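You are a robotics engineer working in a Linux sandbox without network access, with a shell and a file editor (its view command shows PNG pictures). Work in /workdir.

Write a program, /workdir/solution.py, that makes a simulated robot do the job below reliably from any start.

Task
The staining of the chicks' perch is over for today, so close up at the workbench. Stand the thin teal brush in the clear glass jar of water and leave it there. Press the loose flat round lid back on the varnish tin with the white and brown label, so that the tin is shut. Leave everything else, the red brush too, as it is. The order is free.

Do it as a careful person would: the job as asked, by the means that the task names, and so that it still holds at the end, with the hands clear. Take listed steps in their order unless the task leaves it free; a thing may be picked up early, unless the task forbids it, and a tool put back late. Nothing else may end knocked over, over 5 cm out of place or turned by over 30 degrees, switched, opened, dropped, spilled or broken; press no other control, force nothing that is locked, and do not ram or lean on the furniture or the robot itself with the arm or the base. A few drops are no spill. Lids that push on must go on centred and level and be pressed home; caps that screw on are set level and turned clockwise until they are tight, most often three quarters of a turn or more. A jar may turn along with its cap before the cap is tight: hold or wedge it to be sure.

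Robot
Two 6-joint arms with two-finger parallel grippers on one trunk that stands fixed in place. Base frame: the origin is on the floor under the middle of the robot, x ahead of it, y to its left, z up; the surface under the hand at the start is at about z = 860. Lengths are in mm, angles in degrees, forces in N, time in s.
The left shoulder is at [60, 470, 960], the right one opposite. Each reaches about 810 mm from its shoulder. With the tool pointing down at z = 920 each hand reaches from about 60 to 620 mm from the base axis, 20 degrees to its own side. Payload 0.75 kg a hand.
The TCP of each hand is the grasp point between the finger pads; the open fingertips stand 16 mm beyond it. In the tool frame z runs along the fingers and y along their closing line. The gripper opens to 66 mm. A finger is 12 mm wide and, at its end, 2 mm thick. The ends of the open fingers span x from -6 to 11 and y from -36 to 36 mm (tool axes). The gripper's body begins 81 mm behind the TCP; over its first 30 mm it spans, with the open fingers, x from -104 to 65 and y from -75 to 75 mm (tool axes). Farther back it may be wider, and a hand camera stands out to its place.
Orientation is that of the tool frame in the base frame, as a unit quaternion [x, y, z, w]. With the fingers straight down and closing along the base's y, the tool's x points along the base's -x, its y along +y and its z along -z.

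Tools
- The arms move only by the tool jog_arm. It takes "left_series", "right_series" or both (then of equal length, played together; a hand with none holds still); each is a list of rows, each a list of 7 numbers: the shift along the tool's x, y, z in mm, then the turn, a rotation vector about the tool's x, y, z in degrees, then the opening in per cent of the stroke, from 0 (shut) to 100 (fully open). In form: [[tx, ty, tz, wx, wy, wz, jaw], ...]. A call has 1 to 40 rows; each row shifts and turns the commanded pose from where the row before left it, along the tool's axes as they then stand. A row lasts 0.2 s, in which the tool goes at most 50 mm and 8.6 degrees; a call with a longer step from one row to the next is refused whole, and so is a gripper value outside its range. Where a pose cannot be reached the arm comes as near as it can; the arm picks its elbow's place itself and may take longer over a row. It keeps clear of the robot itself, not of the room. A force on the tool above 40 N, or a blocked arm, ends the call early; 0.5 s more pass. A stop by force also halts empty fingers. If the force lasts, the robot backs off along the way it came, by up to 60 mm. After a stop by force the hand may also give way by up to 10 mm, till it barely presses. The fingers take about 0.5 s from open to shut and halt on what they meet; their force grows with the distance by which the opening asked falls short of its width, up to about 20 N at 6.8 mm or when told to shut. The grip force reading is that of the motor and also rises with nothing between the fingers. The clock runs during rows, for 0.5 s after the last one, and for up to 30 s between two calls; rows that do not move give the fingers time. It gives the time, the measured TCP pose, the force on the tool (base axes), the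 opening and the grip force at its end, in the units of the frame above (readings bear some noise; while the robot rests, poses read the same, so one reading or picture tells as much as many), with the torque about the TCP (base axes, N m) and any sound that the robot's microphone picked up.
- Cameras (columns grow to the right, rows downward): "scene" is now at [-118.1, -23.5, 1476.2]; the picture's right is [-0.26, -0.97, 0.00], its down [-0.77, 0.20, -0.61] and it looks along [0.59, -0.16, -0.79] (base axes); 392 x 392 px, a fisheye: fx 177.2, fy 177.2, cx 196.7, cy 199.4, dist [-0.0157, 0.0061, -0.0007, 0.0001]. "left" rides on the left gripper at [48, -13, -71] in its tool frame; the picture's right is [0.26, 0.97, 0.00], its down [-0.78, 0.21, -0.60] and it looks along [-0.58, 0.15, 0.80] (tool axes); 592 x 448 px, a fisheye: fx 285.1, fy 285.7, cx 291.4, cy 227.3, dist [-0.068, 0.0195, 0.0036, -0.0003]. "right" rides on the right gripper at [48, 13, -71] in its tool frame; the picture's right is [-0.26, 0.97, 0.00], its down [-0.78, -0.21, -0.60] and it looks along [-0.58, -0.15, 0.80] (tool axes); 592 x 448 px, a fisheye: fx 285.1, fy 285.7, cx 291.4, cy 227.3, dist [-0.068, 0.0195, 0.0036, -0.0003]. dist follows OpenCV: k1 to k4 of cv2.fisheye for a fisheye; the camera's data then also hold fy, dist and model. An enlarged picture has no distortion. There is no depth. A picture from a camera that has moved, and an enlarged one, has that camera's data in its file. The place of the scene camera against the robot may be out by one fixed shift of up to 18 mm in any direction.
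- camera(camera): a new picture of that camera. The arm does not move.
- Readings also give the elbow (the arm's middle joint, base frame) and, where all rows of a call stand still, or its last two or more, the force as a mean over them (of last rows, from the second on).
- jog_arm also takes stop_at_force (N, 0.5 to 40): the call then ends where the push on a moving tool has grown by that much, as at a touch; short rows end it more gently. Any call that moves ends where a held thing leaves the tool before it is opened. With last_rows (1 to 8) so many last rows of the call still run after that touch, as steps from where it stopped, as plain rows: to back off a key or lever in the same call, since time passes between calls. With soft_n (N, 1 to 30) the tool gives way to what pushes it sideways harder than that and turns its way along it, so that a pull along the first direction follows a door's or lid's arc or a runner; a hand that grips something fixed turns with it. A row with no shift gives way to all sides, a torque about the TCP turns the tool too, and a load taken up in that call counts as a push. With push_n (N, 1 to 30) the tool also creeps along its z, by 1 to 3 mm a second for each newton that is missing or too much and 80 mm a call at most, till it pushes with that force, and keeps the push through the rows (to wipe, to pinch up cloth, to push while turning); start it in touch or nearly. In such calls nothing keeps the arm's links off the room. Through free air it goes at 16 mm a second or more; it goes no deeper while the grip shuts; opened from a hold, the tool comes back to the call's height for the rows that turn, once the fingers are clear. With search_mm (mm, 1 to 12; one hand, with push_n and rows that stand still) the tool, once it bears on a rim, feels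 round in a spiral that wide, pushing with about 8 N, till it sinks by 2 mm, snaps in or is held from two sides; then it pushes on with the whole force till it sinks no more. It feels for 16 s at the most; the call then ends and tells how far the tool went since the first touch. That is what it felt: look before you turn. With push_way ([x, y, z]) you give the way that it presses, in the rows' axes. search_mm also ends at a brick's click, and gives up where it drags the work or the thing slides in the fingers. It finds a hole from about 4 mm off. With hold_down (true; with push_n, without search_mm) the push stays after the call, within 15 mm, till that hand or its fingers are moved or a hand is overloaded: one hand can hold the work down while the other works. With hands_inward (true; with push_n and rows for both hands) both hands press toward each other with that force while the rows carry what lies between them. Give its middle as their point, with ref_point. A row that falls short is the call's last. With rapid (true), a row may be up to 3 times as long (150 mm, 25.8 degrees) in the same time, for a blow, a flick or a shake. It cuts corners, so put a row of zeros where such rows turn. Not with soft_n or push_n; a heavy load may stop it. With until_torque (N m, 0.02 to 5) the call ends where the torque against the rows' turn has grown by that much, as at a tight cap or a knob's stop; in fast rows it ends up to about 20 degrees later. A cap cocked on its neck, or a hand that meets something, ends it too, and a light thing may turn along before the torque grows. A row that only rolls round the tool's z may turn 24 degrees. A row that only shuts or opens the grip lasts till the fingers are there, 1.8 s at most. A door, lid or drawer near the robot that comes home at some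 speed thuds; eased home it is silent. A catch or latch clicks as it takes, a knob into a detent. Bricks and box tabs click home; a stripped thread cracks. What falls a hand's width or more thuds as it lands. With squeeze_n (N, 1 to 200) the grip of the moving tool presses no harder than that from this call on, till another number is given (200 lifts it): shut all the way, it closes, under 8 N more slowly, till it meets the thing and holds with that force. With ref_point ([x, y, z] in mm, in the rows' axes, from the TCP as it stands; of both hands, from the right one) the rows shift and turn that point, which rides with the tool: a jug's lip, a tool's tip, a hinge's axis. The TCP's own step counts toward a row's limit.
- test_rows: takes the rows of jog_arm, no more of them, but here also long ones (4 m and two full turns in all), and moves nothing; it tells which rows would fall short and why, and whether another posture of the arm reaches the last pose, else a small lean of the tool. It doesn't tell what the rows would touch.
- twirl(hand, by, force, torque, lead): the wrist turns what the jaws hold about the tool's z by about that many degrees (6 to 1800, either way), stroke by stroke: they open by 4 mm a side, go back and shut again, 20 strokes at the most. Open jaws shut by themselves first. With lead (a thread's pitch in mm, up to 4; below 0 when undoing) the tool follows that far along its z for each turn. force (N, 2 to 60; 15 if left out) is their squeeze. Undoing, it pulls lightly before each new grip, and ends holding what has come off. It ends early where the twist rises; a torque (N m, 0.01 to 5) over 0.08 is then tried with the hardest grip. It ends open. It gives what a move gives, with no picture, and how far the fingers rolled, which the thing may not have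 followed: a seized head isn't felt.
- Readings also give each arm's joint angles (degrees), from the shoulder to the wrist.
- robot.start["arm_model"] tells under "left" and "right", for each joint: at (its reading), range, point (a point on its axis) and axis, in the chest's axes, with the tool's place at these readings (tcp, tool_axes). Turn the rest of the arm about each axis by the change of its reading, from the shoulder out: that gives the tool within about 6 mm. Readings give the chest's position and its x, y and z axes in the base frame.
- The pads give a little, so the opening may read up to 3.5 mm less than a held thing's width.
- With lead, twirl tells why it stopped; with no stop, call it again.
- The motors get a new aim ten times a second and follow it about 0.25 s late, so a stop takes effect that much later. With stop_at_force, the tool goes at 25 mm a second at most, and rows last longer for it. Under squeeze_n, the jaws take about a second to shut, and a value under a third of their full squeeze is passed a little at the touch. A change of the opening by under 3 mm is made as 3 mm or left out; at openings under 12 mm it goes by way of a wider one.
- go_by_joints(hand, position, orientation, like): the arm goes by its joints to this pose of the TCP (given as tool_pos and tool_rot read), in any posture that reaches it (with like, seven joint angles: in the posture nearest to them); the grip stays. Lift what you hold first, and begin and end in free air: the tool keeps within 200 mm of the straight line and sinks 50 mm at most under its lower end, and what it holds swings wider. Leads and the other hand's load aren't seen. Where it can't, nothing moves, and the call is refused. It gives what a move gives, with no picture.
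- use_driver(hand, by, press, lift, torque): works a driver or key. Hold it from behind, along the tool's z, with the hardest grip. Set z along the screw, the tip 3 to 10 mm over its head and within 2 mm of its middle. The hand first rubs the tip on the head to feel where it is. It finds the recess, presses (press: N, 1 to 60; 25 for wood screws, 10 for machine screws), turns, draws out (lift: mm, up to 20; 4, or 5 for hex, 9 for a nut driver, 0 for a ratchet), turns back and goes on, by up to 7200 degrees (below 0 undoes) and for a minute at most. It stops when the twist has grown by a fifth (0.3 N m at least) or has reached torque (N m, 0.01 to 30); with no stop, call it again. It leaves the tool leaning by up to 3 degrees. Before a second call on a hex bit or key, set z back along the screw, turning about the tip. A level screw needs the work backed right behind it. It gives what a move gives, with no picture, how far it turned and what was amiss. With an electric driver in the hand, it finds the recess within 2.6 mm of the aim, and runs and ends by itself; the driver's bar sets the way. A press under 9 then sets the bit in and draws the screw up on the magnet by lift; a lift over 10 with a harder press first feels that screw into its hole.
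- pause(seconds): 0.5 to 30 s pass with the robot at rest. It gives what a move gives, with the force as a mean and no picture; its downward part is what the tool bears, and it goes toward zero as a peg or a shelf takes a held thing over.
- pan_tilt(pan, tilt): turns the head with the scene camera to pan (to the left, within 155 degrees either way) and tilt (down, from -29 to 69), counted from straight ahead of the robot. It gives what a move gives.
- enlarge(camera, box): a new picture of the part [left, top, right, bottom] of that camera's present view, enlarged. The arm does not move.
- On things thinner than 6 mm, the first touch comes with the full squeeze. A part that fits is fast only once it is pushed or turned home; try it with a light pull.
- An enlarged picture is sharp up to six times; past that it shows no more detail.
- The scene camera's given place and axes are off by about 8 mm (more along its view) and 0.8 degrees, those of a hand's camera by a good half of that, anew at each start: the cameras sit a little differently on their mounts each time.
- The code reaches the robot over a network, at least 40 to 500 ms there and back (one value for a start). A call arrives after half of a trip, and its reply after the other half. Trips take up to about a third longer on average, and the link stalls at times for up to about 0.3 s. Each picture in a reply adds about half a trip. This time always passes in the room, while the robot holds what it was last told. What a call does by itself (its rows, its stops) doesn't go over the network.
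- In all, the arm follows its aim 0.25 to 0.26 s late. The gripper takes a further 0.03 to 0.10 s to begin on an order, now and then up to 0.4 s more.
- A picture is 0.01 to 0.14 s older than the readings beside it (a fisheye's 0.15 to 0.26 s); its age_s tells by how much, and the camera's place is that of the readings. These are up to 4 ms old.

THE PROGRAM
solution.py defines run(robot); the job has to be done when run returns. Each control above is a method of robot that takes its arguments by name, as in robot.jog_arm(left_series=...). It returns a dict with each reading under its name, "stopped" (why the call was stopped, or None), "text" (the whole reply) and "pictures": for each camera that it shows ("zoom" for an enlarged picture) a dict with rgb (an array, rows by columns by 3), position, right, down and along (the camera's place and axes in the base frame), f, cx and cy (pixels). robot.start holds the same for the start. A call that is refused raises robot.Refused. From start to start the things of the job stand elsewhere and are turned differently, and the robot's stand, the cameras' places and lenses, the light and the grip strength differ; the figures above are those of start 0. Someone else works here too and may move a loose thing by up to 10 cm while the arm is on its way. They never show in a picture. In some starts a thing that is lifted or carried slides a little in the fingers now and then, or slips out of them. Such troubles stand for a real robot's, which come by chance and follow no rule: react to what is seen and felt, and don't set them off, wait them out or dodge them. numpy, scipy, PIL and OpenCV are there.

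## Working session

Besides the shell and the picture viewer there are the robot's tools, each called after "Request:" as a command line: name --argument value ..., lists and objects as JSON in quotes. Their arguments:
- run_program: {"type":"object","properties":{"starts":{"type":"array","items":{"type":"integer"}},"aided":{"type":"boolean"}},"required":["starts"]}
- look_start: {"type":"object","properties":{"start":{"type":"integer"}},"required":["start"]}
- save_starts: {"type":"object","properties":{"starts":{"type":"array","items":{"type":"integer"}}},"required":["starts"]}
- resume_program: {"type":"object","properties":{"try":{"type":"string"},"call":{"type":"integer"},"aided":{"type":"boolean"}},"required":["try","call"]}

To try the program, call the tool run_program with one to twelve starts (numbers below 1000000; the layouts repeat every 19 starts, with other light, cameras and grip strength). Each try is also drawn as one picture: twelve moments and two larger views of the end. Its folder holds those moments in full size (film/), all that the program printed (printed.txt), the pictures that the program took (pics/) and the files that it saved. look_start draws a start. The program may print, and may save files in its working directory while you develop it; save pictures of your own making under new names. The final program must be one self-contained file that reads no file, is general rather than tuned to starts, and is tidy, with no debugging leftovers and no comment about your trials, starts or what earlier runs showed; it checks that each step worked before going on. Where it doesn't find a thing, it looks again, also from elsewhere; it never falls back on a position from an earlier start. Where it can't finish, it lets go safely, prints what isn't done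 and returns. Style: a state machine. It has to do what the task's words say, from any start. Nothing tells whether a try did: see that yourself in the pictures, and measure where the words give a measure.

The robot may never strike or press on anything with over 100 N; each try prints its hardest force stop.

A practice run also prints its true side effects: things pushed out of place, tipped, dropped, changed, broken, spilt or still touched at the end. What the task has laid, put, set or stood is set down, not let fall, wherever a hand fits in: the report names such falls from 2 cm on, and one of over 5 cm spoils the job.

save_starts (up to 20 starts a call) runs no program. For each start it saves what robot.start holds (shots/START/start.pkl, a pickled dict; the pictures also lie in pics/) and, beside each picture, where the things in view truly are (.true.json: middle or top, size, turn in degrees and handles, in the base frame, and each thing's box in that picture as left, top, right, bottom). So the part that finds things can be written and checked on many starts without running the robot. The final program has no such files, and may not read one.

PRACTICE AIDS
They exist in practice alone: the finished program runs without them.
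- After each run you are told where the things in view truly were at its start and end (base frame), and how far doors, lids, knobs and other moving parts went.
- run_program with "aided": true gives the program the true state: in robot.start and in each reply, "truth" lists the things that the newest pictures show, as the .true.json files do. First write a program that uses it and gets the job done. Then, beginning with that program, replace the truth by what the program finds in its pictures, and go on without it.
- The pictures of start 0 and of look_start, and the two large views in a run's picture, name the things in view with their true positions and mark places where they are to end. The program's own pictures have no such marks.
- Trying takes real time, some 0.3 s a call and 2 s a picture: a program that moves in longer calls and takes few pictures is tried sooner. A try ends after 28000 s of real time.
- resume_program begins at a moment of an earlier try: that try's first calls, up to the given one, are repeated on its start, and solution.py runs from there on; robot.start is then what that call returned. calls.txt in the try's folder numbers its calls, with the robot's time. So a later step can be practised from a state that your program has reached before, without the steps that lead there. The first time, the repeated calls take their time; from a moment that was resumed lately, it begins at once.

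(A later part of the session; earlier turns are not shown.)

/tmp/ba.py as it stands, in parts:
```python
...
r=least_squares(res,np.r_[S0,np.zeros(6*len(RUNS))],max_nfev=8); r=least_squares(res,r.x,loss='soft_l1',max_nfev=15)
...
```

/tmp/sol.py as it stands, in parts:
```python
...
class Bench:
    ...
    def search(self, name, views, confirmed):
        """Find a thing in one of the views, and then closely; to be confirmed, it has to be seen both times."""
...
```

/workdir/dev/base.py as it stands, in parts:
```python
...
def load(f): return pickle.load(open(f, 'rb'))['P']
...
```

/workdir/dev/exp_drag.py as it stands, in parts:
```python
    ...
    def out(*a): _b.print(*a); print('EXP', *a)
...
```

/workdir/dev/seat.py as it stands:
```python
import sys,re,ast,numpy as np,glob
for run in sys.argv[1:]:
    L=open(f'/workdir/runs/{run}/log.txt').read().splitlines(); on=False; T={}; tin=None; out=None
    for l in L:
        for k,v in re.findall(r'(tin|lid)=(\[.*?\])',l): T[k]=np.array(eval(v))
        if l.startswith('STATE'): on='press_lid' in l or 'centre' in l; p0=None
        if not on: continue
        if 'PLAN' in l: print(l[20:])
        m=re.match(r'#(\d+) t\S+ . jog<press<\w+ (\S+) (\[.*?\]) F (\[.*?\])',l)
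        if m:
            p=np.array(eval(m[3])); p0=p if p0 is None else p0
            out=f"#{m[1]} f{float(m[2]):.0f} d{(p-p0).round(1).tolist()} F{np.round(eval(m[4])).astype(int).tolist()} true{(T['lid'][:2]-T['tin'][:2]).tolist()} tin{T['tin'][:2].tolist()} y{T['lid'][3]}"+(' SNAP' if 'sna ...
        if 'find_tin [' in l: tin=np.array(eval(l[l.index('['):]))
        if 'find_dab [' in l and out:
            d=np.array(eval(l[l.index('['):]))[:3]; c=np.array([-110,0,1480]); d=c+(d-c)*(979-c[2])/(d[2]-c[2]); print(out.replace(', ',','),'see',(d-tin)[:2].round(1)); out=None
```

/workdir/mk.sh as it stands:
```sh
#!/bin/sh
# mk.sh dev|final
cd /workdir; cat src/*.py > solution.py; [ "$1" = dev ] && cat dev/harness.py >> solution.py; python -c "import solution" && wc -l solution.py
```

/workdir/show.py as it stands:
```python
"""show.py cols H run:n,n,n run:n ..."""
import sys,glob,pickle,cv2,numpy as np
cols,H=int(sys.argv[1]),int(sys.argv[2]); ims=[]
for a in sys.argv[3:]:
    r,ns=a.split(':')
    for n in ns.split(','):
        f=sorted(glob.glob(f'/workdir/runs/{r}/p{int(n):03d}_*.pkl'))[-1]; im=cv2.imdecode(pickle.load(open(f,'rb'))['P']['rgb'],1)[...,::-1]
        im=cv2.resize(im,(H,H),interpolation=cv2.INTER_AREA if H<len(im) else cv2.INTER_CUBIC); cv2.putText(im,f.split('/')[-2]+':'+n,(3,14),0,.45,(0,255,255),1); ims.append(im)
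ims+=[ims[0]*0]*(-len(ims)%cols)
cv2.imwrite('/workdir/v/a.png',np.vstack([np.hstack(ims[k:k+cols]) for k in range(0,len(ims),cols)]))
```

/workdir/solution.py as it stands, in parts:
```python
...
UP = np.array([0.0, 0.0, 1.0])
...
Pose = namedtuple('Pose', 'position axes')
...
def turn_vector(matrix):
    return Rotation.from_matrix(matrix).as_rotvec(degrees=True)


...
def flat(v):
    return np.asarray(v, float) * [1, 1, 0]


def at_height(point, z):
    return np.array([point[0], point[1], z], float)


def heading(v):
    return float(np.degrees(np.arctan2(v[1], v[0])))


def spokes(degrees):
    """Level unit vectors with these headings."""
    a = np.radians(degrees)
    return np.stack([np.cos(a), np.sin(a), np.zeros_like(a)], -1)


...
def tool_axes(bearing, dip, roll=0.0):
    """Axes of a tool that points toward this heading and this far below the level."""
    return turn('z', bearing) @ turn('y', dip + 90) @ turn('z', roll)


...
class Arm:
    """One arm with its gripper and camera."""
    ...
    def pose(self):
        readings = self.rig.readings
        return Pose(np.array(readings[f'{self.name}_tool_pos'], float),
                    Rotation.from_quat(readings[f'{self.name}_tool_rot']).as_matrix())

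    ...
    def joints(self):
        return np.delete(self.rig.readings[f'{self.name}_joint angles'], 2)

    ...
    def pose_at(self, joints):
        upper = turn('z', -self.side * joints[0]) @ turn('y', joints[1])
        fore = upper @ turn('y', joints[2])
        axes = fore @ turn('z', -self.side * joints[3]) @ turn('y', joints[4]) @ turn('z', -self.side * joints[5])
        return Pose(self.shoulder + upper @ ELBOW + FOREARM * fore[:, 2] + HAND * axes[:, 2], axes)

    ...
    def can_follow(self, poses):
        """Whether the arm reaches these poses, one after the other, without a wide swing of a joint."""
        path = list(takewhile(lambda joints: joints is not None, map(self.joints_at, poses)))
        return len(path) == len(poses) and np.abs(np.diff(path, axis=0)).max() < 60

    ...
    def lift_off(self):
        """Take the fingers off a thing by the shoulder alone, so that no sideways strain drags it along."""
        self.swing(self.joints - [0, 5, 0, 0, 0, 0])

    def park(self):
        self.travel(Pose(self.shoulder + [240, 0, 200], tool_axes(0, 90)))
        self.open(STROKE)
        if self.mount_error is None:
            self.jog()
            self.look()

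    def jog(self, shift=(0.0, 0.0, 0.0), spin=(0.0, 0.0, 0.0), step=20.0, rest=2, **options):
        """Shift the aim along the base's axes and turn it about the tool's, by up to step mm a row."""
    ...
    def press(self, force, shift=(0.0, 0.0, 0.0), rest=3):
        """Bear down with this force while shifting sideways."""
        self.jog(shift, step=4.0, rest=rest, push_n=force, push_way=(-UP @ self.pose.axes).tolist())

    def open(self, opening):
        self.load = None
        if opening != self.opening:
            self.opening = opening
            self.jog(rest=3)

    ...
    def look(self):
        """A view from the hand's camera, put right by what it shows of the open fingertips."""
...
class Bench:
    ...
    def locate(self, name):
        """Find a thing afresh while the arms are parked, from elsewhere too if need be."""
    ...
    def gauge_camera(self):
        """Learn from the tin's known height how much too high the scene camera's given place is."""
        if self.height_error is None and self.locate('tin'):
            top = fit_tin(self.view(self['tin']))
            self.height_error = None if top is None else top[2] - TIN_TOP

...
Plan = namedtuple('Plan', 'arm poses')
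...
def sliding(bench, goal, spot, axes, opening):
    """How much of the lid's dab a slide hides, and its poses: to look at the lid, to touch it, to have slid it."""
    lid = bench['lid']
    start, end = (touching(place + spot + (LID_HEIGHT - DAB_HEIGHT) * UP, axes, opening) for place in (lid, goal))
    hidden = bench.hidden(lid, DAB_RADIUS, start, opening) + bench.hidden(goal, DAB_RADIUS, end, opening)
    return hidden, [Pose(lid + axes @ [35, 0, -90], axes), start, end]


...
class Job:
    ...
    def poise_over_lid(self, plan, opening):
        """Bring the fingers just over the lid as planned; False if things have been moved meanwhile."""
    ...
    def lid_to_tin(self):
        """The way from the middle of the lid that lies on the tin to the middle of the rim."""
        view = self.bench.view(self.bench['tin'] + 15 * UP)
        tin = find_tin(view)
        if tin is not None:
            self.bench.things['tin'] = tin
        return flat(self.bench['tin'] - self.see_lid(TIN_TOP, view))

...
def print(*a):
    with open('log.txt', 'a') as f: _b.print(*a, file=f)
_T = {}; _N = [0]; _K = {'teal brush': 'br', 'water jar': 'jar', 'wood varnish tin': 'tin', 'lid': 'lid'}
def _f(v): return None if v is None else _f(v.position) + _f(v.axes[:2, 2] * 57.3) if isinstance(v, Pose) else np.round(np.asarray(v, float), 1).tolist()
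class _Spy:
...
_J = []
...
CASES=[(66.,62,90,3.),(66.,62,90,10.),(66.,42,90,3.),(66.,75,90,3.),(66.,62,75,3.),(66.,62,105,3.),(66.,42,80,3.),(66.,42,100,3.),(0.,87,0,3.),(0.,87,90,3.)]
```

```bash
cd /workdir; python dev/seat.py 046_start115 046_start117 046_start123 | cut -c1-130; python dev/seat.py 046_start122 | head -12 | cut -c1-130
```

```text
 on the tin left cost/room [52.9, 49.8] z [-0.0, -26.9, -50.6] q [57.1, 8.0, 84.7, 4.3, 59.7, 80.9] off [-23.2, -35.7, 0.0]
#99 f3 d[0.0,0.0,0.0] F[7,-8,10] true[-22,14] tin[409,37] y-133 see [-22.1  12.9]
#102 f3 d[5.6,-4.9,-0.4] F[-3,2,10] true[-17,9] tin[409,37] y-133 see [-17.3   8.4]
#104 f3 d[13.5,-10.6,-0.9] F[-6,7,13] true[-9,3] tin[409,37] y-133 see [-9.1  2.7]
#106 f3 d[19.2,-13.7,-1.4] F[-6,4,14] true[-3,0] tin[409,37] y-133 see [-3.4 -0.3]
#108 f8 d[19.9,-13.9,-1.5] F[-9,7,14] true[-3,-1] tin[409,37] y-133 see [-2.9 -0.6]
#110 f8 d[21.5,-14.5,-1.7] F[-9,6,16] true[-1,-1] tin[409,37] y-133 see [-1.4 -1.2]
#112 f8 d[21.8,-14.5,-1.7] F[-12,8,13] true[-1,-1] tin[409,37] y-133 see [-1.2 -1.3]
#114 f8 d[22.3,-14.3,-1.8] F[-12,7,14] true[-1,-1] tin[409,37] y-133 see [-0.9 -1.4]
#116 f8 d[22.6,-14.3,-1.9] F[-11,4,14] true[-1,-1] tin[409,37] y-133 see [-0.6 -1.4]
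 on the tin right cost/room [50.2, 214.2] z [-0.0, 26.9, -50.6] q [50.6, -6.9, 102.6, -3.7, 56.5, 97.9] off [-19.9, 10.4, -0.0]
#95 f3 d[0.0,0.0,0.0] F[4,4,10] true[-27,-9] tin[424,-155] y-67 see [-27.4  -9. ]
#98 f3 d[7.7,3.3,-0.8] F[-4,-2,12] true[-19,-6] tin[424,-155] y-67 see [-19.1  -5.6]
#100 f3 d[16.6,6.4,-1.1] F[-7,-4,13] true[-10,-2] tin[424,-155] y-67 see [-10.5  -2.2]
#102 f3 d[22.9,8.1,-1.1] F[-11,-6,12] true[-4,0] tin[424,-155] y-67 see [-4.6 -0.7]
#104 f3 d[27.3,8.4,-0.7] F[-12,-6,9] true[0,0] tin[424,-155] y-67 SNAP see [ 0.  -0.3]
 on the tin right cost/room [50.5, 261.3] z [-0.0, 26.9, -50.6] q [40.2, -3.2, 98.6, 3.8, 56.9, 81.9] off [15.1, -32.0, -0.0]
#96 f3 d[0.0,0.0,0.0] F[1,1,9] true[-28,-12] tin[465,-148] y-59 see [-28.1 -12.5]
#99 f3 d[8.2,4.7,-0.6] F[-6,-2,14] true[-21,-7] tin[465,-148] y-59 see [-20.1  -7.2]
#101 f3 d[15.8,8.2,-0.8] F[-12,-6,12] true[-13,-4] tin[465,-148] y-59 see [-12.7  -3.8]
#103 f3 d[24.2,11.5,-0.9] F[-13,-6,12] true[-12,-3] tin[465,-148] y-59 see [-10.7  -2.8]
#105 f3 d[31.6,13.4,-1.0] F[-14,-6,11] true[-5,-1] tin[465,-148] y-59 see [-5. -1.]
#107 f3 d[34.8,14.5,-0.9] F[-16,-8,10] true[-3,0] tin[465,-148] y-59 see [-3.2 -0.4]
#109 f8 d[38.3,15.5,-1.3] F[-11,-5,16] true[0,1] tin[465,-148] y-59 see [-0.2  1.1]
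 on the tin right cost/room [61.0, 114.0] z [-0.0, 26.9, -50.6] q [49.2, 11.4, 80.0, 11.0, 62.7, 66.1] off [-5.5, -22.5, -0.0]
#103 f3 d[0.0,0.0,0.0] F[2,2,8] true[-26,-18] tin[443,-14] y-49 see [-25.1 -17.9]
#106 f3 d[7.2,6.8,-0.5] F[-1,-2,14] true[-25,-17] tin[443,-14] y-49 see [-24.7 -15.2]
#108 f3 d[14.1,12.6,-0.9] F[-6,-6,12] true[-25,-17] tin[443,-14] y-49 see [-24.7 -17.2]
 on the tin right cost/room [61.2, 113.9] z [-0.0, 26.9, -50.6] q [49.4, 13.6, 76.9, 10.8, 63.5, 66.6] off [-1.0, -14.1, 0.0]
#127 f3 d[0.0,0.0,0.0] F[-1,-2,8] true[-24,-17] tin[443,-14] y-49 see [-24.3 -14.9]
#130 f3 d[6.8,6.8,-0.7] F[-1,-1,13] true[-24,-16] tin[443,-14] y-49 see [-24.2 -16.4]
#132 f3 d[13.3,12.7,-0.7] F[-8,-6,10] true[-24,-16] tin[443,-14] y-49 see [-24.  -16.2]
 on the tin right cost/room [61.3, 113.6] z [-0.0, 26.9, -50.6] q [49.3, 13.8, 76.5, 10.8, 63.6, 66.4] off [-0.4, -14.8, 0.0]
#152 f3 d[0.0,0.0,0.0] F[-2,-1,5] true[-23,-16] tin[443,-14] y-49 see [-22.6 -14.5]
#155 f3 d[5.6,5.9,-0.7] F[-10,-10,11] true[-23,-15] tin[443,-14] y-49 see [-23.2 -15.4]
#157 f3 d[13.3,12.8,-0.6] F[-11,-8,8] true[-23,-15] tin[443,-14] y-49 see [-23.1 -15.2]
```

```bash
cd /workdir; cat > dev/tau.py <<'E'
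import sys,glob,pickle,numpy as np
sys.path.insert(0,'/workdir')
from solution import *
def jac(arm,q):
    p0=arm.pose_at(q); J=[]
    for i in range(6):
        d=q.copy(); d[i]+=0.01; p=arm.pose_at(d)
        J.append(np.r_[(p.position-p0.position)/1000, np.radians(turn_vector(p.axes@p0.axes.T))]/np.radians(0.01))
    return np.array(J)
run,h=sys.argv[1],sys.argv[2]; arm=Arm(None,h); last=None
for f in sorted(glob.glob(f'/workdir/runs/{run}/p*.pkl')):
    n=int(f.split('/')[-1][1:4])
    if not int(sys.argv[3])<=n<=int(sys.argv[4]): continue
    D=pickle.load(open(f,'rb')); r=D['last']
    if h+'_joint angles' not in r: continue
    q=np.delete(np.array(r[h+'_joint angles'],float),2)
    if last is not None and np.abs(q-last).max()<0.15: continue
    tau=jac(arm,q)@np.r_[r[h+'_ft_force'],r[h+'_ft_torque']]
    import builtins; builtins.print(n,'dq',None if last is None else (q-last).round(1).tolist(),'tau',tau.round(2).tolist(),D['T'].get('lid',[0])[:2]); last=q
E
python dev/tau.py 047_start131 right 20 170 | sed 's/, /,/g'
```

```text
(no output)
```

```bash
cd /workdir; ls runs/047_start131 | head -20; python -c "
import pickle,glob
f=sorted(glob.glob('runs/047_start131/p*.pkl'))[20]; D=pickle.load(open(f,'rb')); print(f,D['last'])"; ls runs/047_start131/pics | head -5
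```

```text
calls.txt
film
film.png
log.txt
p008_right.pkl
p012_scene.pkl
p013_scene.pkl
p014_scene.pkl
p015_scene.pkl
p016_scene.pkl
p017_scene.pkl
p018_scene.pkl
p019_scene.pkl
p020_scene.pkl
p021_scene.pkl
p022_scene.pkl
p024_left.pkl
p027_scene.pkl
p028_scene.pkl
p029_scene.pkl
runs/047_start131/p038_scene.pkl {'stopped': None, 'text': '5.60 times; it has an f, cx and cy of its own', '5.60 times; it has an f, cx and cy of its own': ''}
104_zoom.json
104_zoom.png
107_scene.json
107_scene.png
108_zoom.json
```

```bash
cd /workdir; cat > dev/exp_drag2.py <<'E'

def _jac(arm,q):
    p0=arm.pose_at(q); J=[]
    for i in range(6):
        d=q.copy(); d[i]+=0.01; p=arm.pose_at(d)
        J.append(np.r_[(p.position-p0.position)/1000, np.radians(turn_vector(p.axes@p0.axes.T))]/np.radians(0.01))
    return np.array(J)
def run(robot):
    job = Job(_Spy(robot)); _J.append(job); bench = job.bench
    arm = min(job.arms, key=lambda a: a.pose.position[2])
    arm.opening = 22.0
    arm.park()
    bench.gauge_camera()
    for n in ('tin', 'jar', 'lid'): bench.locate(n)
    S = {}
    def note(tag, look=True):
        r = job.rig.readings; q = arm.joints.astype(float); p = arm.pose.position
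        tau = _jac(arm, q) @ np.r_[r[arm.name + '_ft_force'], r[arm.name + '_ft_torque']]
        w = job.lid_to_tin() if look else np.zeros(3)
        _b.print(tag, 'dq', _f((q - S.get('q', q))[[1, 2, 4]]), 'tau', np.round(tau[[1, 2, 4]], 2).tolist(), 'r,z', _f([p @ S['b'], p[2]]), 'lid', _f(-w @ S['b']))
        S['q'] = q
    for opening, dip, roll, force in CASES:
        way = job.lid_to_tin()
        lid = bench['lid']; goal = at_height(bench['tin'], lid[2])
        bearing = heading(goal - arm.shoulder); b = S['b'] = spokes(bearing)
        axes = tool_axes(bearing, dip, roll * -arm.side)
        _, poses = sliding(bench, goal, -12 * b, axes, opening)
        plan = Plan(arm, [Pose(p + arm.offset, a) for p, a in poses])
        job.poise_over_lid(plan, opening)
        arm.jog(10 * UP); note('up', False)
        for d in (-10, -10, 10, 10): arm.jog(d * b, step=4, rest=3); note(f'air{d}', False)
        arm.jog(-10 * UP); note('down', False)
        arm.press(3.0, rest=8); note('touch'); arm.look()
        for d in (4, 4, 4, 4, -6, -4, -4, 6, 4, 4):
            arm.press(force, d * b); note(f'drag{d}')
        arm.look()
        arm.lift_off()
E
./mk.sh dev; cat dev/exp_drag2.py >> solution.py; echo "CASES=[(66.,62,90,3.)]" >> solution.py
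```

```text
1369 solution.py
```

Request:
resume_program --try "046_start131" --call 80 --aided true

```text
start 131: the program ran to its end; ended at 131 s after 64 calls; force stops 0; side effects: none; picture: runs/048_start131/film.png
truly, at the start (base frame, mm): teal brush middle [255.0, -20.0, 865.0], turned 79.0 degrees; water jar middle [410.0, 114.0, 915.0], turned -167.0 degrees; wood varnish tin middle [517.0, -257.0, 918.0], turned -22.0 degrees; lid middle [290.0, -190.0, 862.0], turned -90.0 degrees; stain cup middle [560.0, -120.0, 896.0], turned -90.0 degrees; short perch rail middle [535.0, 310.0, 879.0], turned -89.0 degrees; right bench drawer middle [416.0, -240.0, 730.0], slid to 0.0 (shut 0.0, open 330.0)
truly, at the end (base frame, mm): teal brush middle [255.0, -20.0, 865.0], turned 79.0 degrees; water jar middle [410.0, 114.0, 915.0], turned -167.0 degrees; wood varnish tin middle [517.0, -257.0, 918.0], turned -22.0 degrees; lid middle [495.0, -258.0, 979.0], turned -70.0 degrees; stain cup middle [560.0, -120.0, 896.0], turned -90.0 degrees; stirring stick middle [655.0, -305.0, 862.0], turned 0.0 degrees; open stain tin middle [550.0, -490.0, 918.0], turned -90.0 degrees; right bench drawer middle [416.0, -240.0, 730.0], slid to 0.0 (shut 0.0, open 330.0); short perch rail middle [535.0, 310.0, 879.0], turned -89.0 degrees; microfibre rag middle [822.0, -412.0, 863.0], its own corners [[688.0, -293.0, 863.0], [701.0, -537.0, 863.0], [947.0, -526.0, 863.0], [935.0, -283.0, 863.0]], 100% lying open; red brush middle [650.0, 80.0, 865.0], turned -86.0 degrees; wide paint brush middle [715.0, 70.0, 868.0], turned -87.0 degrees
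truly, parts that move: right bench drawer slides from 0 (shut) to 330 (open) mm: 0 at the start, 0 to 0 on the way, 0 at the end
up dq [0.0, 0.0, 0.0] tau [1.89, 4.03, 1.66] r,z [269.0, 991.9] lid 0.0
air-10 dq [-0.4, 1.3, -0.1] tau [0.24, -4.04, -2.31] r,z [262.5, 986.5] lid 0.0
air-10 dq [-1.9, 2.1, -0.3] tau [0.34, -4.05, -2.32] r,z [252.4, 986.6] lid 0.0
air10 dq [0.0, -1.1, -0.1] tau [0.97, 4.31, 2.15] r,z [258.0, 994.6] lid 0.0
air10 dq [1.6, -2.1, 0.4] tau [0.9, 4.43, 2.31] r,z [267.6, 996.1] lid 0.0
down dq [0.6, 0.7, -1.7] tau [-2.51, -2.32, -0.38] r,z [270.2, 989.9] lid 0.0
touch dq [0.6, 1.3, -2.5] tau [-3.51, -2.83, -0.55] r,z [271.6, 981.0] lid -30.4
drag4 dq [0.4, -0.3, -0.4] tau [-4.19, -0.68, 0.87] r,z [274.5, 980.6] lid -30.2
drag4 dq [0.6, -0.6, -0.3] tau [-4.78, -0.13, 1.25] r,z [278.1, 980.5] lid -29.0
drag4 dq [0.6, -0.6, 0.0] tau [-4.27, 0.69, 1.49] r,z [281.7, 980.3] lid -26.5
drag4 dq [0.8, -1.0, -0.1] tau [-5.15, -0.19, 1.3] r,z [287.0, 980.1] lid -21.5
drag-6 dq [-0.1, 0.1, -0.1] tau [-3.19, -5.27, -2.72] r,z [286.8, 980.2] lid -21.0
drag-4 dq [-0.5, 0.8, -0.3] tau [-4.89, -8.82, -4.09] r,z [283.5, 980.3] lid -22.8
drag-4 dq [-0.7, 0.7, 0.1] tau [-3.97, -7.94, -4.06] r,z [279.6, 980.4] lid -22.3
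drag6 dq [0.2, -0.2, 0.0] tau [-6.17, -4.27, -0.76] r,z [280.5, 980.3] lid -22.9
drag4 dq [0.5, -0.7, 0.5] tau [-4.58, -0.73, 0.84] r,z [282.7, 980.5] lid -21.4
drag4 dq [0.6, -0.7, 0.0] tau [-3.78, 0.89, 1.4] r,z [286.3, 980.1] lid -20.2
```

```bash
cd /workdir; python dev/seat.py 045_start122 | cut -c1-135; echo; python dev/seat.py 039_start27 2>/dev/null| cut -c1-135
```

```text
 right cost/room [192.7, 1000.0] z [-3.0, 7.0, -56.8] q [56.6, 9.7, 84.4, -5.3, 55.4, 88.3] off [-5.6, -22.6, -0.0]
#111 f3 d[0.0,0.0,0.0] F[6,8,8] true[-24,-17] tin[443,-14] y-50 see [-24.  -17.1]
#114 f3 d[6.5,5.9,-0.1] F[8,9,20] true[-23,-16] tin[443,-14] y-50 see [-23.3 -16.2]
#116 f3 d[14.2,12.1,-0.3] F[8,10,22] true[-19,-13] tin[443,-14] y-50 see [-19.4 -12.7]
 right cost/room [231.8, 1000.0] z [-3.0, 13.8, -55.5] q [46.7, 5.9, 94.3, 17.1, 46.7, 20.8] off [-2.9, -14.4, 0.0]
#136 f3 d[0.0,0.0,0.0] F[15,13,12] true[-19,-13] tin[443,-14] y-50 see [-18.6 -12.1]
#139 f3 d[6.6,6.5,-0.1] F[13,14,18] true[-19,-12] tin[443,-14] y-50 see [-18.9 -12.4]
 right cost/room [236.2, 1000.0] z [-3.0, 13.8, -55.5] q [52.4, 5.3, 95.3, 3.7, 40.9, 64.2] off [1.6, -17.9, 0.0]
#158 f3 d[0.0,0.0,0.0] F[-10,-11,-3] true[-19,-12] tin[443,-14] y-50 see [-18.  -11.2]
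#161 f3 d[6.8,6.7,-0.4] F[7,7,20] true[-18,-12] tin[443,-14] y-50 see [-16.3  -9.9]
 right cost/room [233.0, 1000.0] z [-3.0, 13.8, -55.5] q [46.1, 5.9, 94.5, 17.6, 46.4, 19.9] off [-0.8, -17.4, 0.0]
#179 f3 d[0.0,0.0,0.0] F[-1,-2,2] true[-18,-11] tin[443,-14] y-50 see [-17.7 -11.4]
#182 f3 d[7.6,7.4,-0.7] F[10,8,22] true[-17,-10] tin[443,-14] y-50 see [-17.5 -10.4]
 right cost/room [234.4, 1000.0] z [-3.0, 13.8, -55.5] q [45.8, 6.3, 94.1, 18.0, 46.2, 19.3] off [1.9, -18.1, 0.0]
#204 f3 d[0.0,0.0,0.0] F[17,17,10] true[-17,-10] tin[443,-14] y-49 see [-16.4  -9.6]
#207 f3 d[7.7,4.7,0.1] F[14,14,15] true[-17,-10] tin[443,-14] y-49 see [-17.1 -10. ]
 right cost/room [239.8, 1000.0] z [-3.0, 13.8, -55.5] q [52.4, 5.6, 95.2, 3.8, 40.2, 64.0] off [2.2, -17.8, 0.0]
#226 f3 d[0.0,0.0,0.0] F[-12,-14,-4] true[-17,-10] tin[443,-14] y-49 see [-16.5  -9.1]
#229 f3 d[7.1,7.2,-0.5] F[7,8,21] true[-16,-9] tin[443,-14] y-49 see [-15.9  -8.7]
 right cost/room [236.4, 1000.0] z [-3.0, 13.8, -55.5] q [46.1, 6.4, 94.0, 17.7, 46.1, 19.8] off [-0.7, -17.7, 0.0]
#249 f3 d[0.0,0.0,0.0] F[16,17,10] true[-16,-9] tin[443,-14] y-49 see [-15.8  -8.2]
#252 f3 d[7.1,4.7,0.0] F[9,10,14] true[-16,-8] tin[443,-14] y-49 see [-15.9  -8.5]
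#254 f3 d[14.5,10.7,-0.1] F[11,12,19] true[-15,-7] tin[443,-14] y-49 see [-14.5  -7.4]
 right cost/room [237.8, 1000.0] z [-3.0, 13.8, -55.5] q [45.8, 7.1, 93.1, 17.9, 46.4, 19.5] off [2.2, -17.9, 0.0]
#272 f3 d[0.0,0.0,0.0] F[-16,-17,-5] true[-15,-7] tin[443,-14] y-49 see [-14.2  -7.1]
#275 f3 d[7.5,6.9,-0.6] F[9,9,22] true[-13,-5] tin[443,-14] y-49 see [-13.1  -5.6]
#277 f3 d[15.4,12.3,-0.4] F[10,11,23] true[-7,-1] tin[443,-14] y-49 see [-7.5 -1. ]
 right cost/room [257.0, 1000.0] z [-3.0, 13.8, -55.5] q [45.7, 9.1, 90.4, 17.7, 47.1, 19.6] off [2.8, -17.7, 0.0]
#297 f3 d[0.0,0.0,0.0] F[20,18,9] true[-7,0] tin[443,-14] y-48 see [-7.1 -1. ]
#300 f3 d[3.2,0.4,0.3] F[14,14,12] true[-7,0] tin[443,-14] y-48 see [-7.1 -0.9]
#302 f3 d[8.1,1.2,0.0] F[13,12,16] true[-7,0] tin[443,-14] y-48 see [-6.9 -0.8]
#304 f3 d[11.9,2.3,-0.2] F[12,12,17] true[-6,0] tin[443,-14] y-48 see [-6.6 -0.5]

 right cost/room [187.3, 1000.0] z [-3.0, 7.0, -56.8] q [57.2, 9.5, 84.9, -6.5, 54.9, 90.0] off [-19.0, -15.2, -0.0]
#92 f3 d[0.0,0.0,0.0] F[-11,-12,-4] true[-24,-18] tin[443,-14] y-50 see [-23.8 -18.4]
#95 f3 d[7.1,7.0,-0.6] F[5,7,21] true[-18,-12] tin[443,-14] y-51 see [-17.9 -12.4]
#97 f3 d[14.4,12.9,-0.2] F[8,9,23] true[-11,-6] tin[443,-14] y-51 see [-10.6  -6.1]
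#99 f3 d[20.4,17.8,-0.2] F[7,11,23] true[-5,-1] tin[443,-14] y-51 see [-5.5 -1.6]
#101 f3 d[23.2,19.6,-0.3] F[8,11,22] true[-2,1] tin[443,-14] y-51 SNAP see [-2.9  0.2]
#103 f8 d[25.4,18.9,0.4] F[-10,-10,10] true[0,0] tin[443,-14] y-51 see [0.7 0.1]
 right cost/room [539.1, 92.3] z [-15.8, 0.0, -55.1] q [50.7, 5.5, 99.6, -1.1, 33.9, 1.6] off [-16.5, -10.2, 0.0]
```

```bash
cd /workdir; ls runs/048_start131/*right.pkl; python show.py 2 450 048_start131:$(ls runs/048_start131/*right.pkl | tail -2 | sed 's/.*p0*\([0-9]*\)_right.pkl/\1/' | paste -sd,)
```

```text
runs/048_start131/p008_right.pkl
runs/048_start131/p030_right.pkl
runs/048_start131/p032_right.pkl
runs/048_start131/p042_right.pkl
runs/048_start131/p063_right.pkl
```

View /workdir/v/a.png

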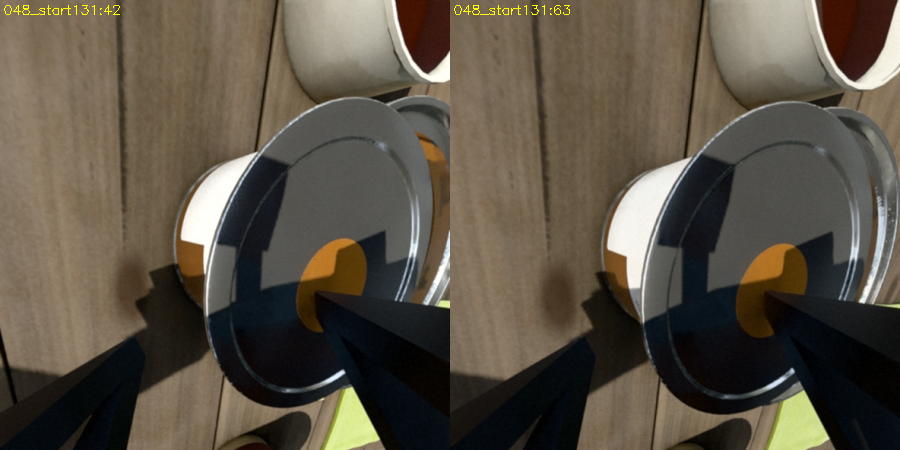

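```bash
cd /workdir; python show.py 4 330 046_start122:104,109 046_start131:121,126 045_start122:137,140,180,183
```

```text
(no output)
```

View /workdir/v/a.png

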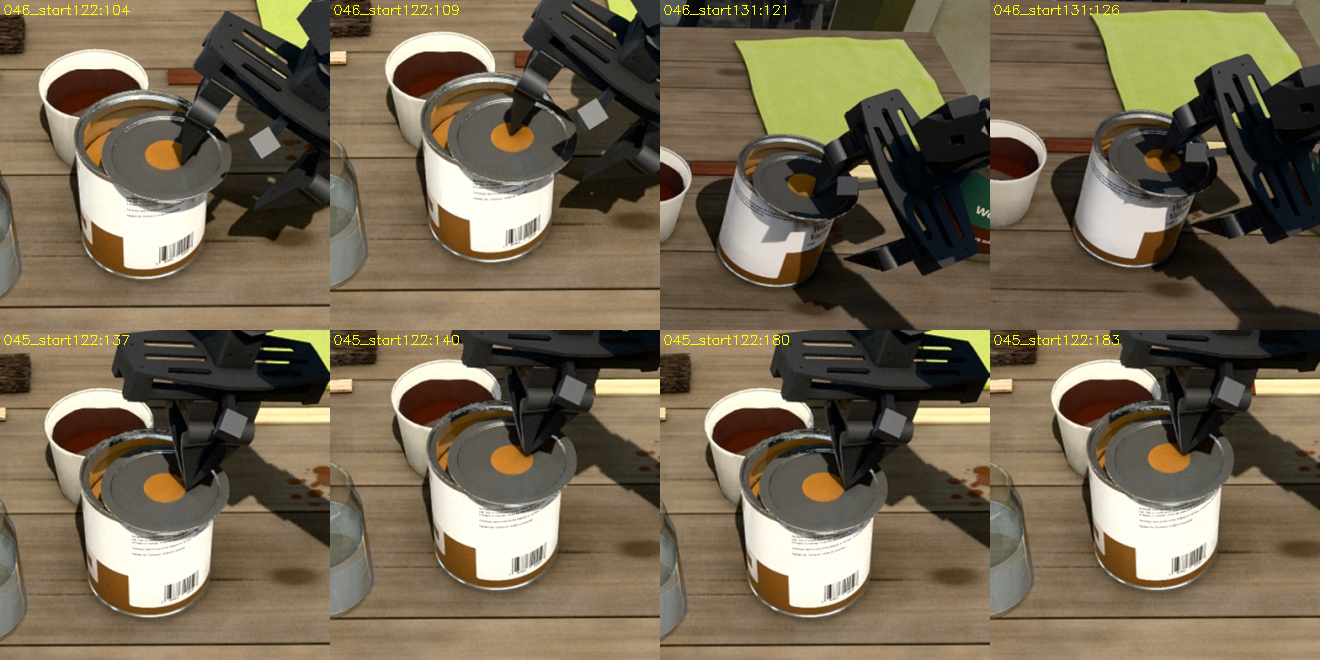

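```bash
cd /workdir; cat > dev/eff.py <<'E'
import sys,re,glob,subprocess,numpy as np
for pre in sys.argv[1:]:
  for d in sorted(glob.glob(f'/workdir/runs/{pre}_*')):
    run=d.split('/')[-1]; out=subprocess.run(['python','/workdir/dev/seat.py',run],capture_output=True,text=True).stdout
    s=''; last=None
    for l in out.splitlines():
        if 'cost' in l: z=eval(re.search(r' z (\[.*?\])',l)[1]); tag=f' |c{z[1]:.0f}:'; last=None; continue
        p=np.array(eval(re.search(r' d(\[.*?\])',l)[1]))[:2]; t=np.array(eval(re.search(r'true(\[.*?\])',l)[1]))
        if last is not None and np.linalg.norm(p-last[0])>4: s+=tag+f' {np.linalg.norm(t-last[1])/np.linalg.norm(p-last[0]):.1f}'; tag=''
        last=(p,t)
    print(run,s[:110])
E
python dev/eff.py 039 043 045
```

```text
039_start19 
039_start20  |c-7: 0.1 0.7 |c-7: 0.3 1.0
039_start21  |c0: 0.4 1.0 |c0: 0.9 1.0 1.0 1.1
039_start22  |c0: 0.4 1.0 0.9 1.1
039_start23  |c0: 1.0 1.0 1.0
039_start24  |c0: 0.0 1.0 |c0: 0.0 1.0 1.1 0.9
039_start27  |c7: 0.9 1.0 1.0
039_start33  |c0: 0.4 1.0 1.0 0.9
043_start19  |c0: 0.9 1.1 0.9 1.0
043_start26  |c0: 1.0 1.1 0.9
043_start37  |c0: 1.0 1.0 |c0: 1.0
043_start42  |c0: 1.1 0.9 1.0 0.9
043_start43  |c0: 0.0 1.0 0.9 |c0: 0.4 1.1
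043_start51  |c0: 0.9 1.0 1.0
043_start56  |c0: 0.4 1.0 1.0 1.0
043_start64  |c0: 0.6 1.0 1.0 1.1
043_start70  |c0: 0.3 1.0 1.0 1.0 1.0
043_start73  |c0: 1.0 1.0 1.0
045_start108  |c0: 0.4 1.0 1.0 1.1 0.9
045_start112  |c0: 0.5 1.0 1.0 1.0
045_start113  |c0: 1.0 1.0 0.9
045_start114  |c0: 1.0 1.0 1.0 1.0
045_start115  |c0: 0.0 1.0 1.1 0.9
045_start116  |c0: 1.0 1.0 1.0 1.0
045_start117  |c0: 0.3 |c0: 0.5 0.9 1.1 1.0 1.0
045_start118  |c0: 0.9 1.1 1.0
045_start119  |c0: 0.5 1.0 1.0 1.0
045_start120  |c0: 0.6 0.9 1.1 0.8
045_start121  |c0: 1.0 1.0 1.0
045_start122  |c7: 0.2 0.5 |c14: 0.1 |c14: 0.1 |c14: 0.1 |c14: 0.0 |c14: 0.1 |c14: 0.1 0.1 |c14: 0.3 0.8 |c14: 0.0
```

```bash
cd /workdir; cat > dev/exp_drag3.py <<'E'

def run(robot):
    job = Job(_Spy(robot)); _J.append(job); bench = job.bench
    arm = min(job.arms, key=lambda a: a.pose.position[2])
    arm.opening = 22.0
    arm.park()
    bench.gauge_camera()
    for n in ('tin', 'jar', 'lid'): bench.locate(n)
    def see():
        try: return job.lid_to_tin()
        except Setback: return flat(np.array(_T['tin'][:3]) - _T['lid'][:3])
    for opening, dip, roll, force, step in CASES:
        way = job.lid_to_tin()
        lid = bench['lid']; goal = at_height(bench['tin'], lid[2])
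        bearing = heading(goal - arm.shoulder); b = spokes(bearing)
        axes = tool_axes(bearing, dip, roll * -arm.side)
        _, poses = sliding(bench, goal, -min(20, 42 - way @ b) * b, axes, opening)
        plan = Plan(arm, [Pose(p + arm.offset, a) for p, a in poses])
        if not arm.can_follow(plan.poses[:2]):
            a2 = tool_axes(bearing, 62, roll * -arm.side); plan.poses[0] = Pose(lid + arm.offset + a2 @ [35, 0, -90], a2)
        try:
            job.poise_over_lid(plan, opening)
            arm.press(3.0, rest=8)
            if force > 3: arm.press(force, rest=5)
            res = []; z0 = arm.pose.position[2]
            for d in (9, 9, -14, -9):
                p0, w0 = arm.pose.position, see()
                if d < 0 and w0 @ b > 23 or d > 0 and w0 @ b < 15: continue
                if force: arm.jog(d * b, step=step, rest=3, push_n=force, push_way=(-UP @ arm.pose.axes).tolist())
                else: arm.jog(d * b, step=step, rest=0)
                w1 = see()
                res.append(_f([(arm.pose.position - p0) @ b, (w0 - w1) @ b, arm.pose.position[2] - z0]))
            _b.print(opening, dip, roll, 'f', force, 'step', step, 'finger/lid/dz', res, 'left', round(float(w1 @ b), 1))
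        except Setback as s: _b.print('setback', s)
        arm.lift_off()
E
./mk.sh dev; cat dev/exp_drag3.py >> solution.py; echo "CASES=[(66.,62,90,0,4.),(66.,62,90,3.,.7),(66.,62,90,10.,4.),(66.,62,97,3.,4.),(66.,62,83,3.,4.),(66.,45,90,3.,4.),(0.,76,80,10.,1.5),(0.,78,0,3.,4.),(0.,78,0,10.,1.5)]" >> solution.py
```

```text
1369 solution.py
```

Request:
resume_program --try "046_start122" --call 84 --aided true

```text
start 122: the program ran to its end; ended at 330 s after 251 calls; force stops 0; side effects: none; picture: runs/049_start122/film.png
truly, at the start (base frame, mm): teal brush middle [344.0, 323.0, 865.0], turned -15.0 degrees; water jar middle [399.0, 130.0, 915.0], turned -8.0 degrees; wood varnish tin middle [443.0, -14.0, 918.0], turned -177.0 degrees; open stain tin middle [550.0, -340.0, 918.0], turned -90.0 degrees; lid middle [290.0, -40.0, 862.0], turned -90.0 degrees
truly, at the end (base frame, mm): teal brush middle [344.0, 323.0, 865.0], turned -15.0 degrees; water jar middle [399.0, 130.0, 915.0], turned -8.0 degrees; wood varnish tin middle [436.0, -19.0, 918.0], turned -176.0 degrees; lid middle [415.0, -34.0, 979.0], turned -45.0 degrees; stain cup middle [560.0, 30.0, 896.0], turned -90.0 degrees; right bench drawer middle [416.0, -90.0, 730.0], slid to 0.0 (shut 0.0, open 330.0); stirring stick middle [655.0, -155.0, 862.0], turned 0.0 degrees; eye bolt middle [380.0, -120.0, 703.0], turned -90.0 degrees; open stain tin middle [550.0, -340.0, 918.0], turned -90.0 degrees; short perch rail middle [535.0, 460.0, 879.0], turned -89.0 degrees; red brush middle [650.0, 230.0, 865.0], turned -86.0 degrees; wide paint brush middle [715.0, 220.0, 868.0], turned -87.0 degrees
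truly, parts that move: middle bench drawer slides from 0 (shut) to 330 (open) mm: 0 at the start, 0 to 0 on the way, 0 at the end; right bench drawer slides from 0 (shut) to 330 (open) mm: 0 at the start, 0 to 0 on the way, 0 at the end
66.0 62 90 f 0 step 4.0 finger/lid/dz [[5.7, 1.0, 0.3], [9.4, 5.3, 0.7], [-3.7, -5.6, 0.2]] left 27.0
66.0 62 90 f 3.0 step 0.7 finger/lid/dz [[7.9, 1.0, -0.6], [10.2, 0.8, -1.0]] left 25.4
66.0 62 90 f 10.0 step 4.0 finger/lid/dz [[6.9, 0.4, -0.5], [10.1, 0.7, -0.8]] left 24.0
66.0 62 97 f 3.0 step 4.0 finger/lid/dz [[9.1, 1.7, -0.4], [9.3, -0.6, -0.5], [-5.2, 2.4, -0.2]] left 20.3
66.0 62 83 f 3.0 step 4.0 finger/lid/dz [[8.4, 0.2, -0.4], [9.6, 5.1, -0.9], [-10.1, -10.1, -0.7]] left 27.9
66.0 45 90 f 3.0 step 4.0 finger/lid/dz [[9.3, 1.7, -0.7], [8.7, -1.2, -0.7]] left 27.7
0.0 76 80 f 10.0 step 1.5 finger/lid/dz [[8.0, 8.7, 0.0], [7.4, 8.3, 0.0], [-6.6, -7.6, 0.1], [-9.3, -0.5, 0.9]] left 17.3
0.0 78 0 f 3.0 step 4.0 finger/lid/dz [[8.4, 0.7, 0.0], [8.4, 5.1, 0.2], [-10.3, -10.4, 0.0]] left 25.1
0.0 78 0 f 10.0 step 1.5 finger/lid/dz [[8.7, 0.7, 0.1], [6.4, 6.7, 0.2], [-6.0, -5.0, 0.4]] left 23.1
```

```bash
cd /workdir; sed -i "s/'left', round(float(w1 @ b), 1))/'left', round(float(w1 @ b), 1), _T['tin'][:2])/" dev/exp_drag3.py; ./mk.sh dev; cat dev/exp_drag3.py >> solution.py; echo "CASES=[(0.,76,80,3.,4.),(0.,76,80,10.,1.5),(0.,76,80,3.,1.5),(0.,76,80,10.,4.),(0.,76,80,1.,1.5),(0.,79,40,3.,1.5)]*2" >> solution.py
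```

```text
1369 solution.py
```

Request:
resume_program --try "046_start122" --call 84 --aided true

```text
start 122: the program ran to its end; ended at 448 s after 349 calls; force stops 0; side effects: none; picture: runs/050_start122/film.png
truly, at the start (base frame, mm): teal brush middle [344.0, 323.0, 865.0], turned -15.0 degrees; water jar middle [399.0, 130.0, 915.0], turned -8.0 degrees; wood varnish tin middle [443.0, -14.0, 918.0], turned -177.0 degrees; open stain tin middle [550.0, -340.0, 918.0], turned -90.0 degrees; lid middle [290.0, -40.0, 862.0], turned -90.0 degrees
truly, at the end (base frame, mm): teal brush middle [344.0, 323.0, 865.0], turned -15.0 degrees; water jar middle [399.0, 130.0, 915.0], turned -8.0 degrees; wood varnish tin middle [423.0, -14.0, 918.0], turned -169.0 degrees; lid middle [395.0, -29.0, 979.0], turned -49.0 degrees; stain cup middle [560.0, 30.0, 896.0], turned -90.0 degrees; right bench drawer middle [416.0, -90.0, 730.0], slid to 0.0 (shut 0.0, open 330.0); stirring stick middle [655.0, -155.0, 862.0], turned 0.0 degrees; open stain tin middle [550.0, -340.0, 918.0], turned -90.0 degrees; short perch rail middle [535.0, 460.0, 879.0], turned -89.0 degrees; red brush middle [650.0, 230.0, 865.0], turned -86.0 degrees; wide paint brush middle [715.0, 220.0, 868.0], turned -87.0 degrees
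truly, parts that move: right bench drawer slides from 0 (shut) to 330 (open) mm: 0 at the start, 0 to 0 on the way, 0 at the end
0.0 76 80 f 3.0 step 4.0 finger/lid/dz [[8.2, 0.5, -0.4], [8.9, 1.3, -0.4]] left 28.5 [443, -14]
0.0 76 80 f 10.0 step 1.5 finger/lid/dz [[7.9, 6.6, 0.1], [7.8, 8.6, 0.2], [-6.5, -5.2, 0.4], [-9.4, -2.5, 1.1]] left 19.6 [439, -16]
0.0 76 80 f 3.0 step 1.5 finger/lid/dz [[9.1, 0.1, -0.3], [7.4, 6.2, -0.2], [-8.7, -8.6, 0.1], [-9.0, -10.0, -0.1]] left 30.1 [437, -17]
0.0 76 80 f 10.0 step 4.0 finger/lid/dz [[8.0, 3.2, -0.1], [8.6, 9.2, -0.1], [-7.8, -6.8, 0.4]] left 24.1 [436, -17]
0.0 76 80 f 1.0 step 1.5 finger/lid/dz [[5.9, 0.8, 0.8], [9.1, 1.3, -0.4]] left 24.3 [437, -17]
0.0 79 40 f 3.0 step 1.5 finger/lid/dz [[8.3, 0.4, -0.1], [6.4, 6.8, -0.3], [-7.0, -7.5, 0.2]] left 24.7 [437, -17]
0.0 76 80 f 3.0 step 4.0 finger/lid/dz [[8.3, 0.9, -0.2], [9.4, 1.5, -0.1]] left 23.3 [437, -17]
0.0 76 80 f 10.0 step 1.5 finger/lid/dz [[7.9, 8.8, 0.1], [-8.6, -2.2, 1.1], [-9.0, -1.5, 1.2]] left 16.3 [430, -22]
0.0 76 80 f 3.0 step 1.5 finger/lid/dz [[8.1, 0.7, -0.5], [7.2, 7.8, -0.4], [-7.6, -7.8, -0.2]] left 27.5 [423, -14]
0.0 76 80 f 10.0 step 4.0 finger/lid/dz [[8.7, -0.5, 0.0], [8.6, 10.8, -0.2], [-9.2, -7.8, 0.2]] left 26.7 [423, -14]
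0.0 76 80 f 1.0 step 1.5 finger/lid/dz [[6.6, 0.0, 0.1], [9.3, 9.2, 0.2], [-8.0, -7.8, 0.4]] left 23.9 [423, -14]
0.0 79 40 f 3.0 step 1.5 finger/lid/dz [[8.3, 5.0, -0.1], [7.9, 6.8, 0.1], [-8.9, -8.6, 0.1], [-8.1, -6.7, -0.1]] left 28.9 [423, -14]
```

```bash
cd /workdir; grep "jog<run" runs/050_start122/log.txt | grep " 10.0 " | sed 's/, /,/g; s/w 0.0//' | cut -c1-150
```

```text
#63 t149.2 r jog<run<<module> 10.0 [411.8,-38.6,999.0] F [-4.1,-5.0,19.0]  lid=[424,-24,979,-49,0,977]
#66 t152.4 r jog<run<<module> 10.0 [416.6,-32.5,999.1] F [-11.1,-14.4,17.6]  lid=[429,-17,979,-49,0,977]
#69 t156.3 r jog<run<<module> 10.0 [411.9,-37.0,999.3] F [10.7,11.0,14.7]  tin=[443,-14,919,-177,0] lid=[424,-22,979,-49,0,977]
#72 t159.5 r jog<run<<module> 10.0 [404.3,-42.9,1000.0] F [11.4,14.3,16.4]  tin=[439,-16,922,-177,4] lid=[417,-27,981,-49,4,975]
#123 t214.5 r jog<run<<module> 10.0 [406.9,-39.0,999.0] F [2.6,5.5,22.7]  lid=[414,-32,979,-48,0,977]
#126 t217.1 r jog<run<<module> 10.0 [412.4,-32.4,999.0] F [-1.5,-1.4,21.1]  lid=[420,-25,979,-48,0,977]
#129 t219.9 r jog<run<<module> 10.0 [407.6,-38.5,999.5] F [8.6,11.3,14.1]  tin=[436,-18,920,-175,1] lid=[415,-31,979,-48,1,976]
#229 t321.9 r jog<run<<module> 10.0 [405.7,-38.2,999.0] F [-4.4,-7.1,18.7]  tin=[437,-16,918,-175,0] lid=[422,-22,979,-48,0,977]
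#233 t326.5 r jog<run<<module> 10.0 [399.3,-44.1,1000.0] F [8.7,9.9,13.4]  tin=[434,-19,922,-175,4] lid=[416,-27,981,-48,4,975]
#236 t329.8 r jog<run<<module> 10.0 [393.2,-50.7,1000.1] F [9.3,14.1,16.5]  tin=[430,-22,925,-175,8] lid=[410,-34,983,-48,8,974]
#286 t383.0 r jog<run<<module> 10.0 [389.5,-34.2,999.0] F [2.8,3.5,22.0]  lid=[396,-28,979,-49,0,977]
#289 t385.6 r jog<run<<module> 10.0 [394.4,-27.1,998.8] F [2.3,1.5,24.1]  lid=[401,-21,979,-49,0,977]
#292 t388.4 r jog<run<<module> 10.0 [388.6,-34.2,999.2] F [7.5,9.6,14.1]  tin=[423,-14,919,-169,0] lid=[396,-27,979,-49,0,977]
```

```bash
cd /workdir; sed -n '/def centre_lid/,/the brush/p' /tmp/src_044/g_job.py
```

```text
    def centre_lid(self):
        """Slide the lid to the middle of the rim, where it may already snap under the finger."""
        bench, way = self.bench, self.lid_to_tin()
        if not self.lid_on_tin(SEAT_PLAY):
            self.rig.heard = ''
        if self.snapped or (self.lid_on_tin(CENTRED) and not self.lid_pressed):
            return State.PRESS_LID
        self.lid_pressed = False
        arm, (_, start, end) = plan = plan_centring(bench)
        rest = way - (end.position - start.position)
        if not self.poise_over_lid(plan):
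            return State.SURVEY
        finger, way, tin = self.touch_lid(arm, TIN_TOP), self.lid_to_tin(), bench['tin']
        for _ in range(14):
            astray = distance(bench['tin'], tin) > 3 or distance(arm.pose.position - bench['lid'], finger) > 9
            if self.snapped or astray or distance(way, rest) < np.clip(np.linalg.norm(rest), CENTRED - 0.5, 3):
                break
            arm.press(SEATING_FORCE if np.linalg.norm(way) < 4 else TOUCHING_FORCE, limited(0.7 * (way - rest), 10))
            way = self.lid_to_tin()
        if self.lid_on_tin(SEAT_PLAY):
            arm.press(SEATING_FORCE, rest=5)
        arm.lift_off()
        return State.CENTRE_LID

    def press_lid(self):
        """Press firmly on the middle of the lid, and harder if it has not yet been heard to snap."""
        arm, _ = plan = plan_press(self.bench)
        if not self.poise_over_lid(plan):
            return State.SURVEY
        arm.press(TOUCHING_FORCE, rest=8)
        for force in PRESSING_FORCES:
            arm.press(force, rest=5)
            if self.snapped:
                break
        self.lid_pressed = True
        arm.lift_off()
        return State.SURVEY

    # ------------------------------------------------------------ the brush
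```

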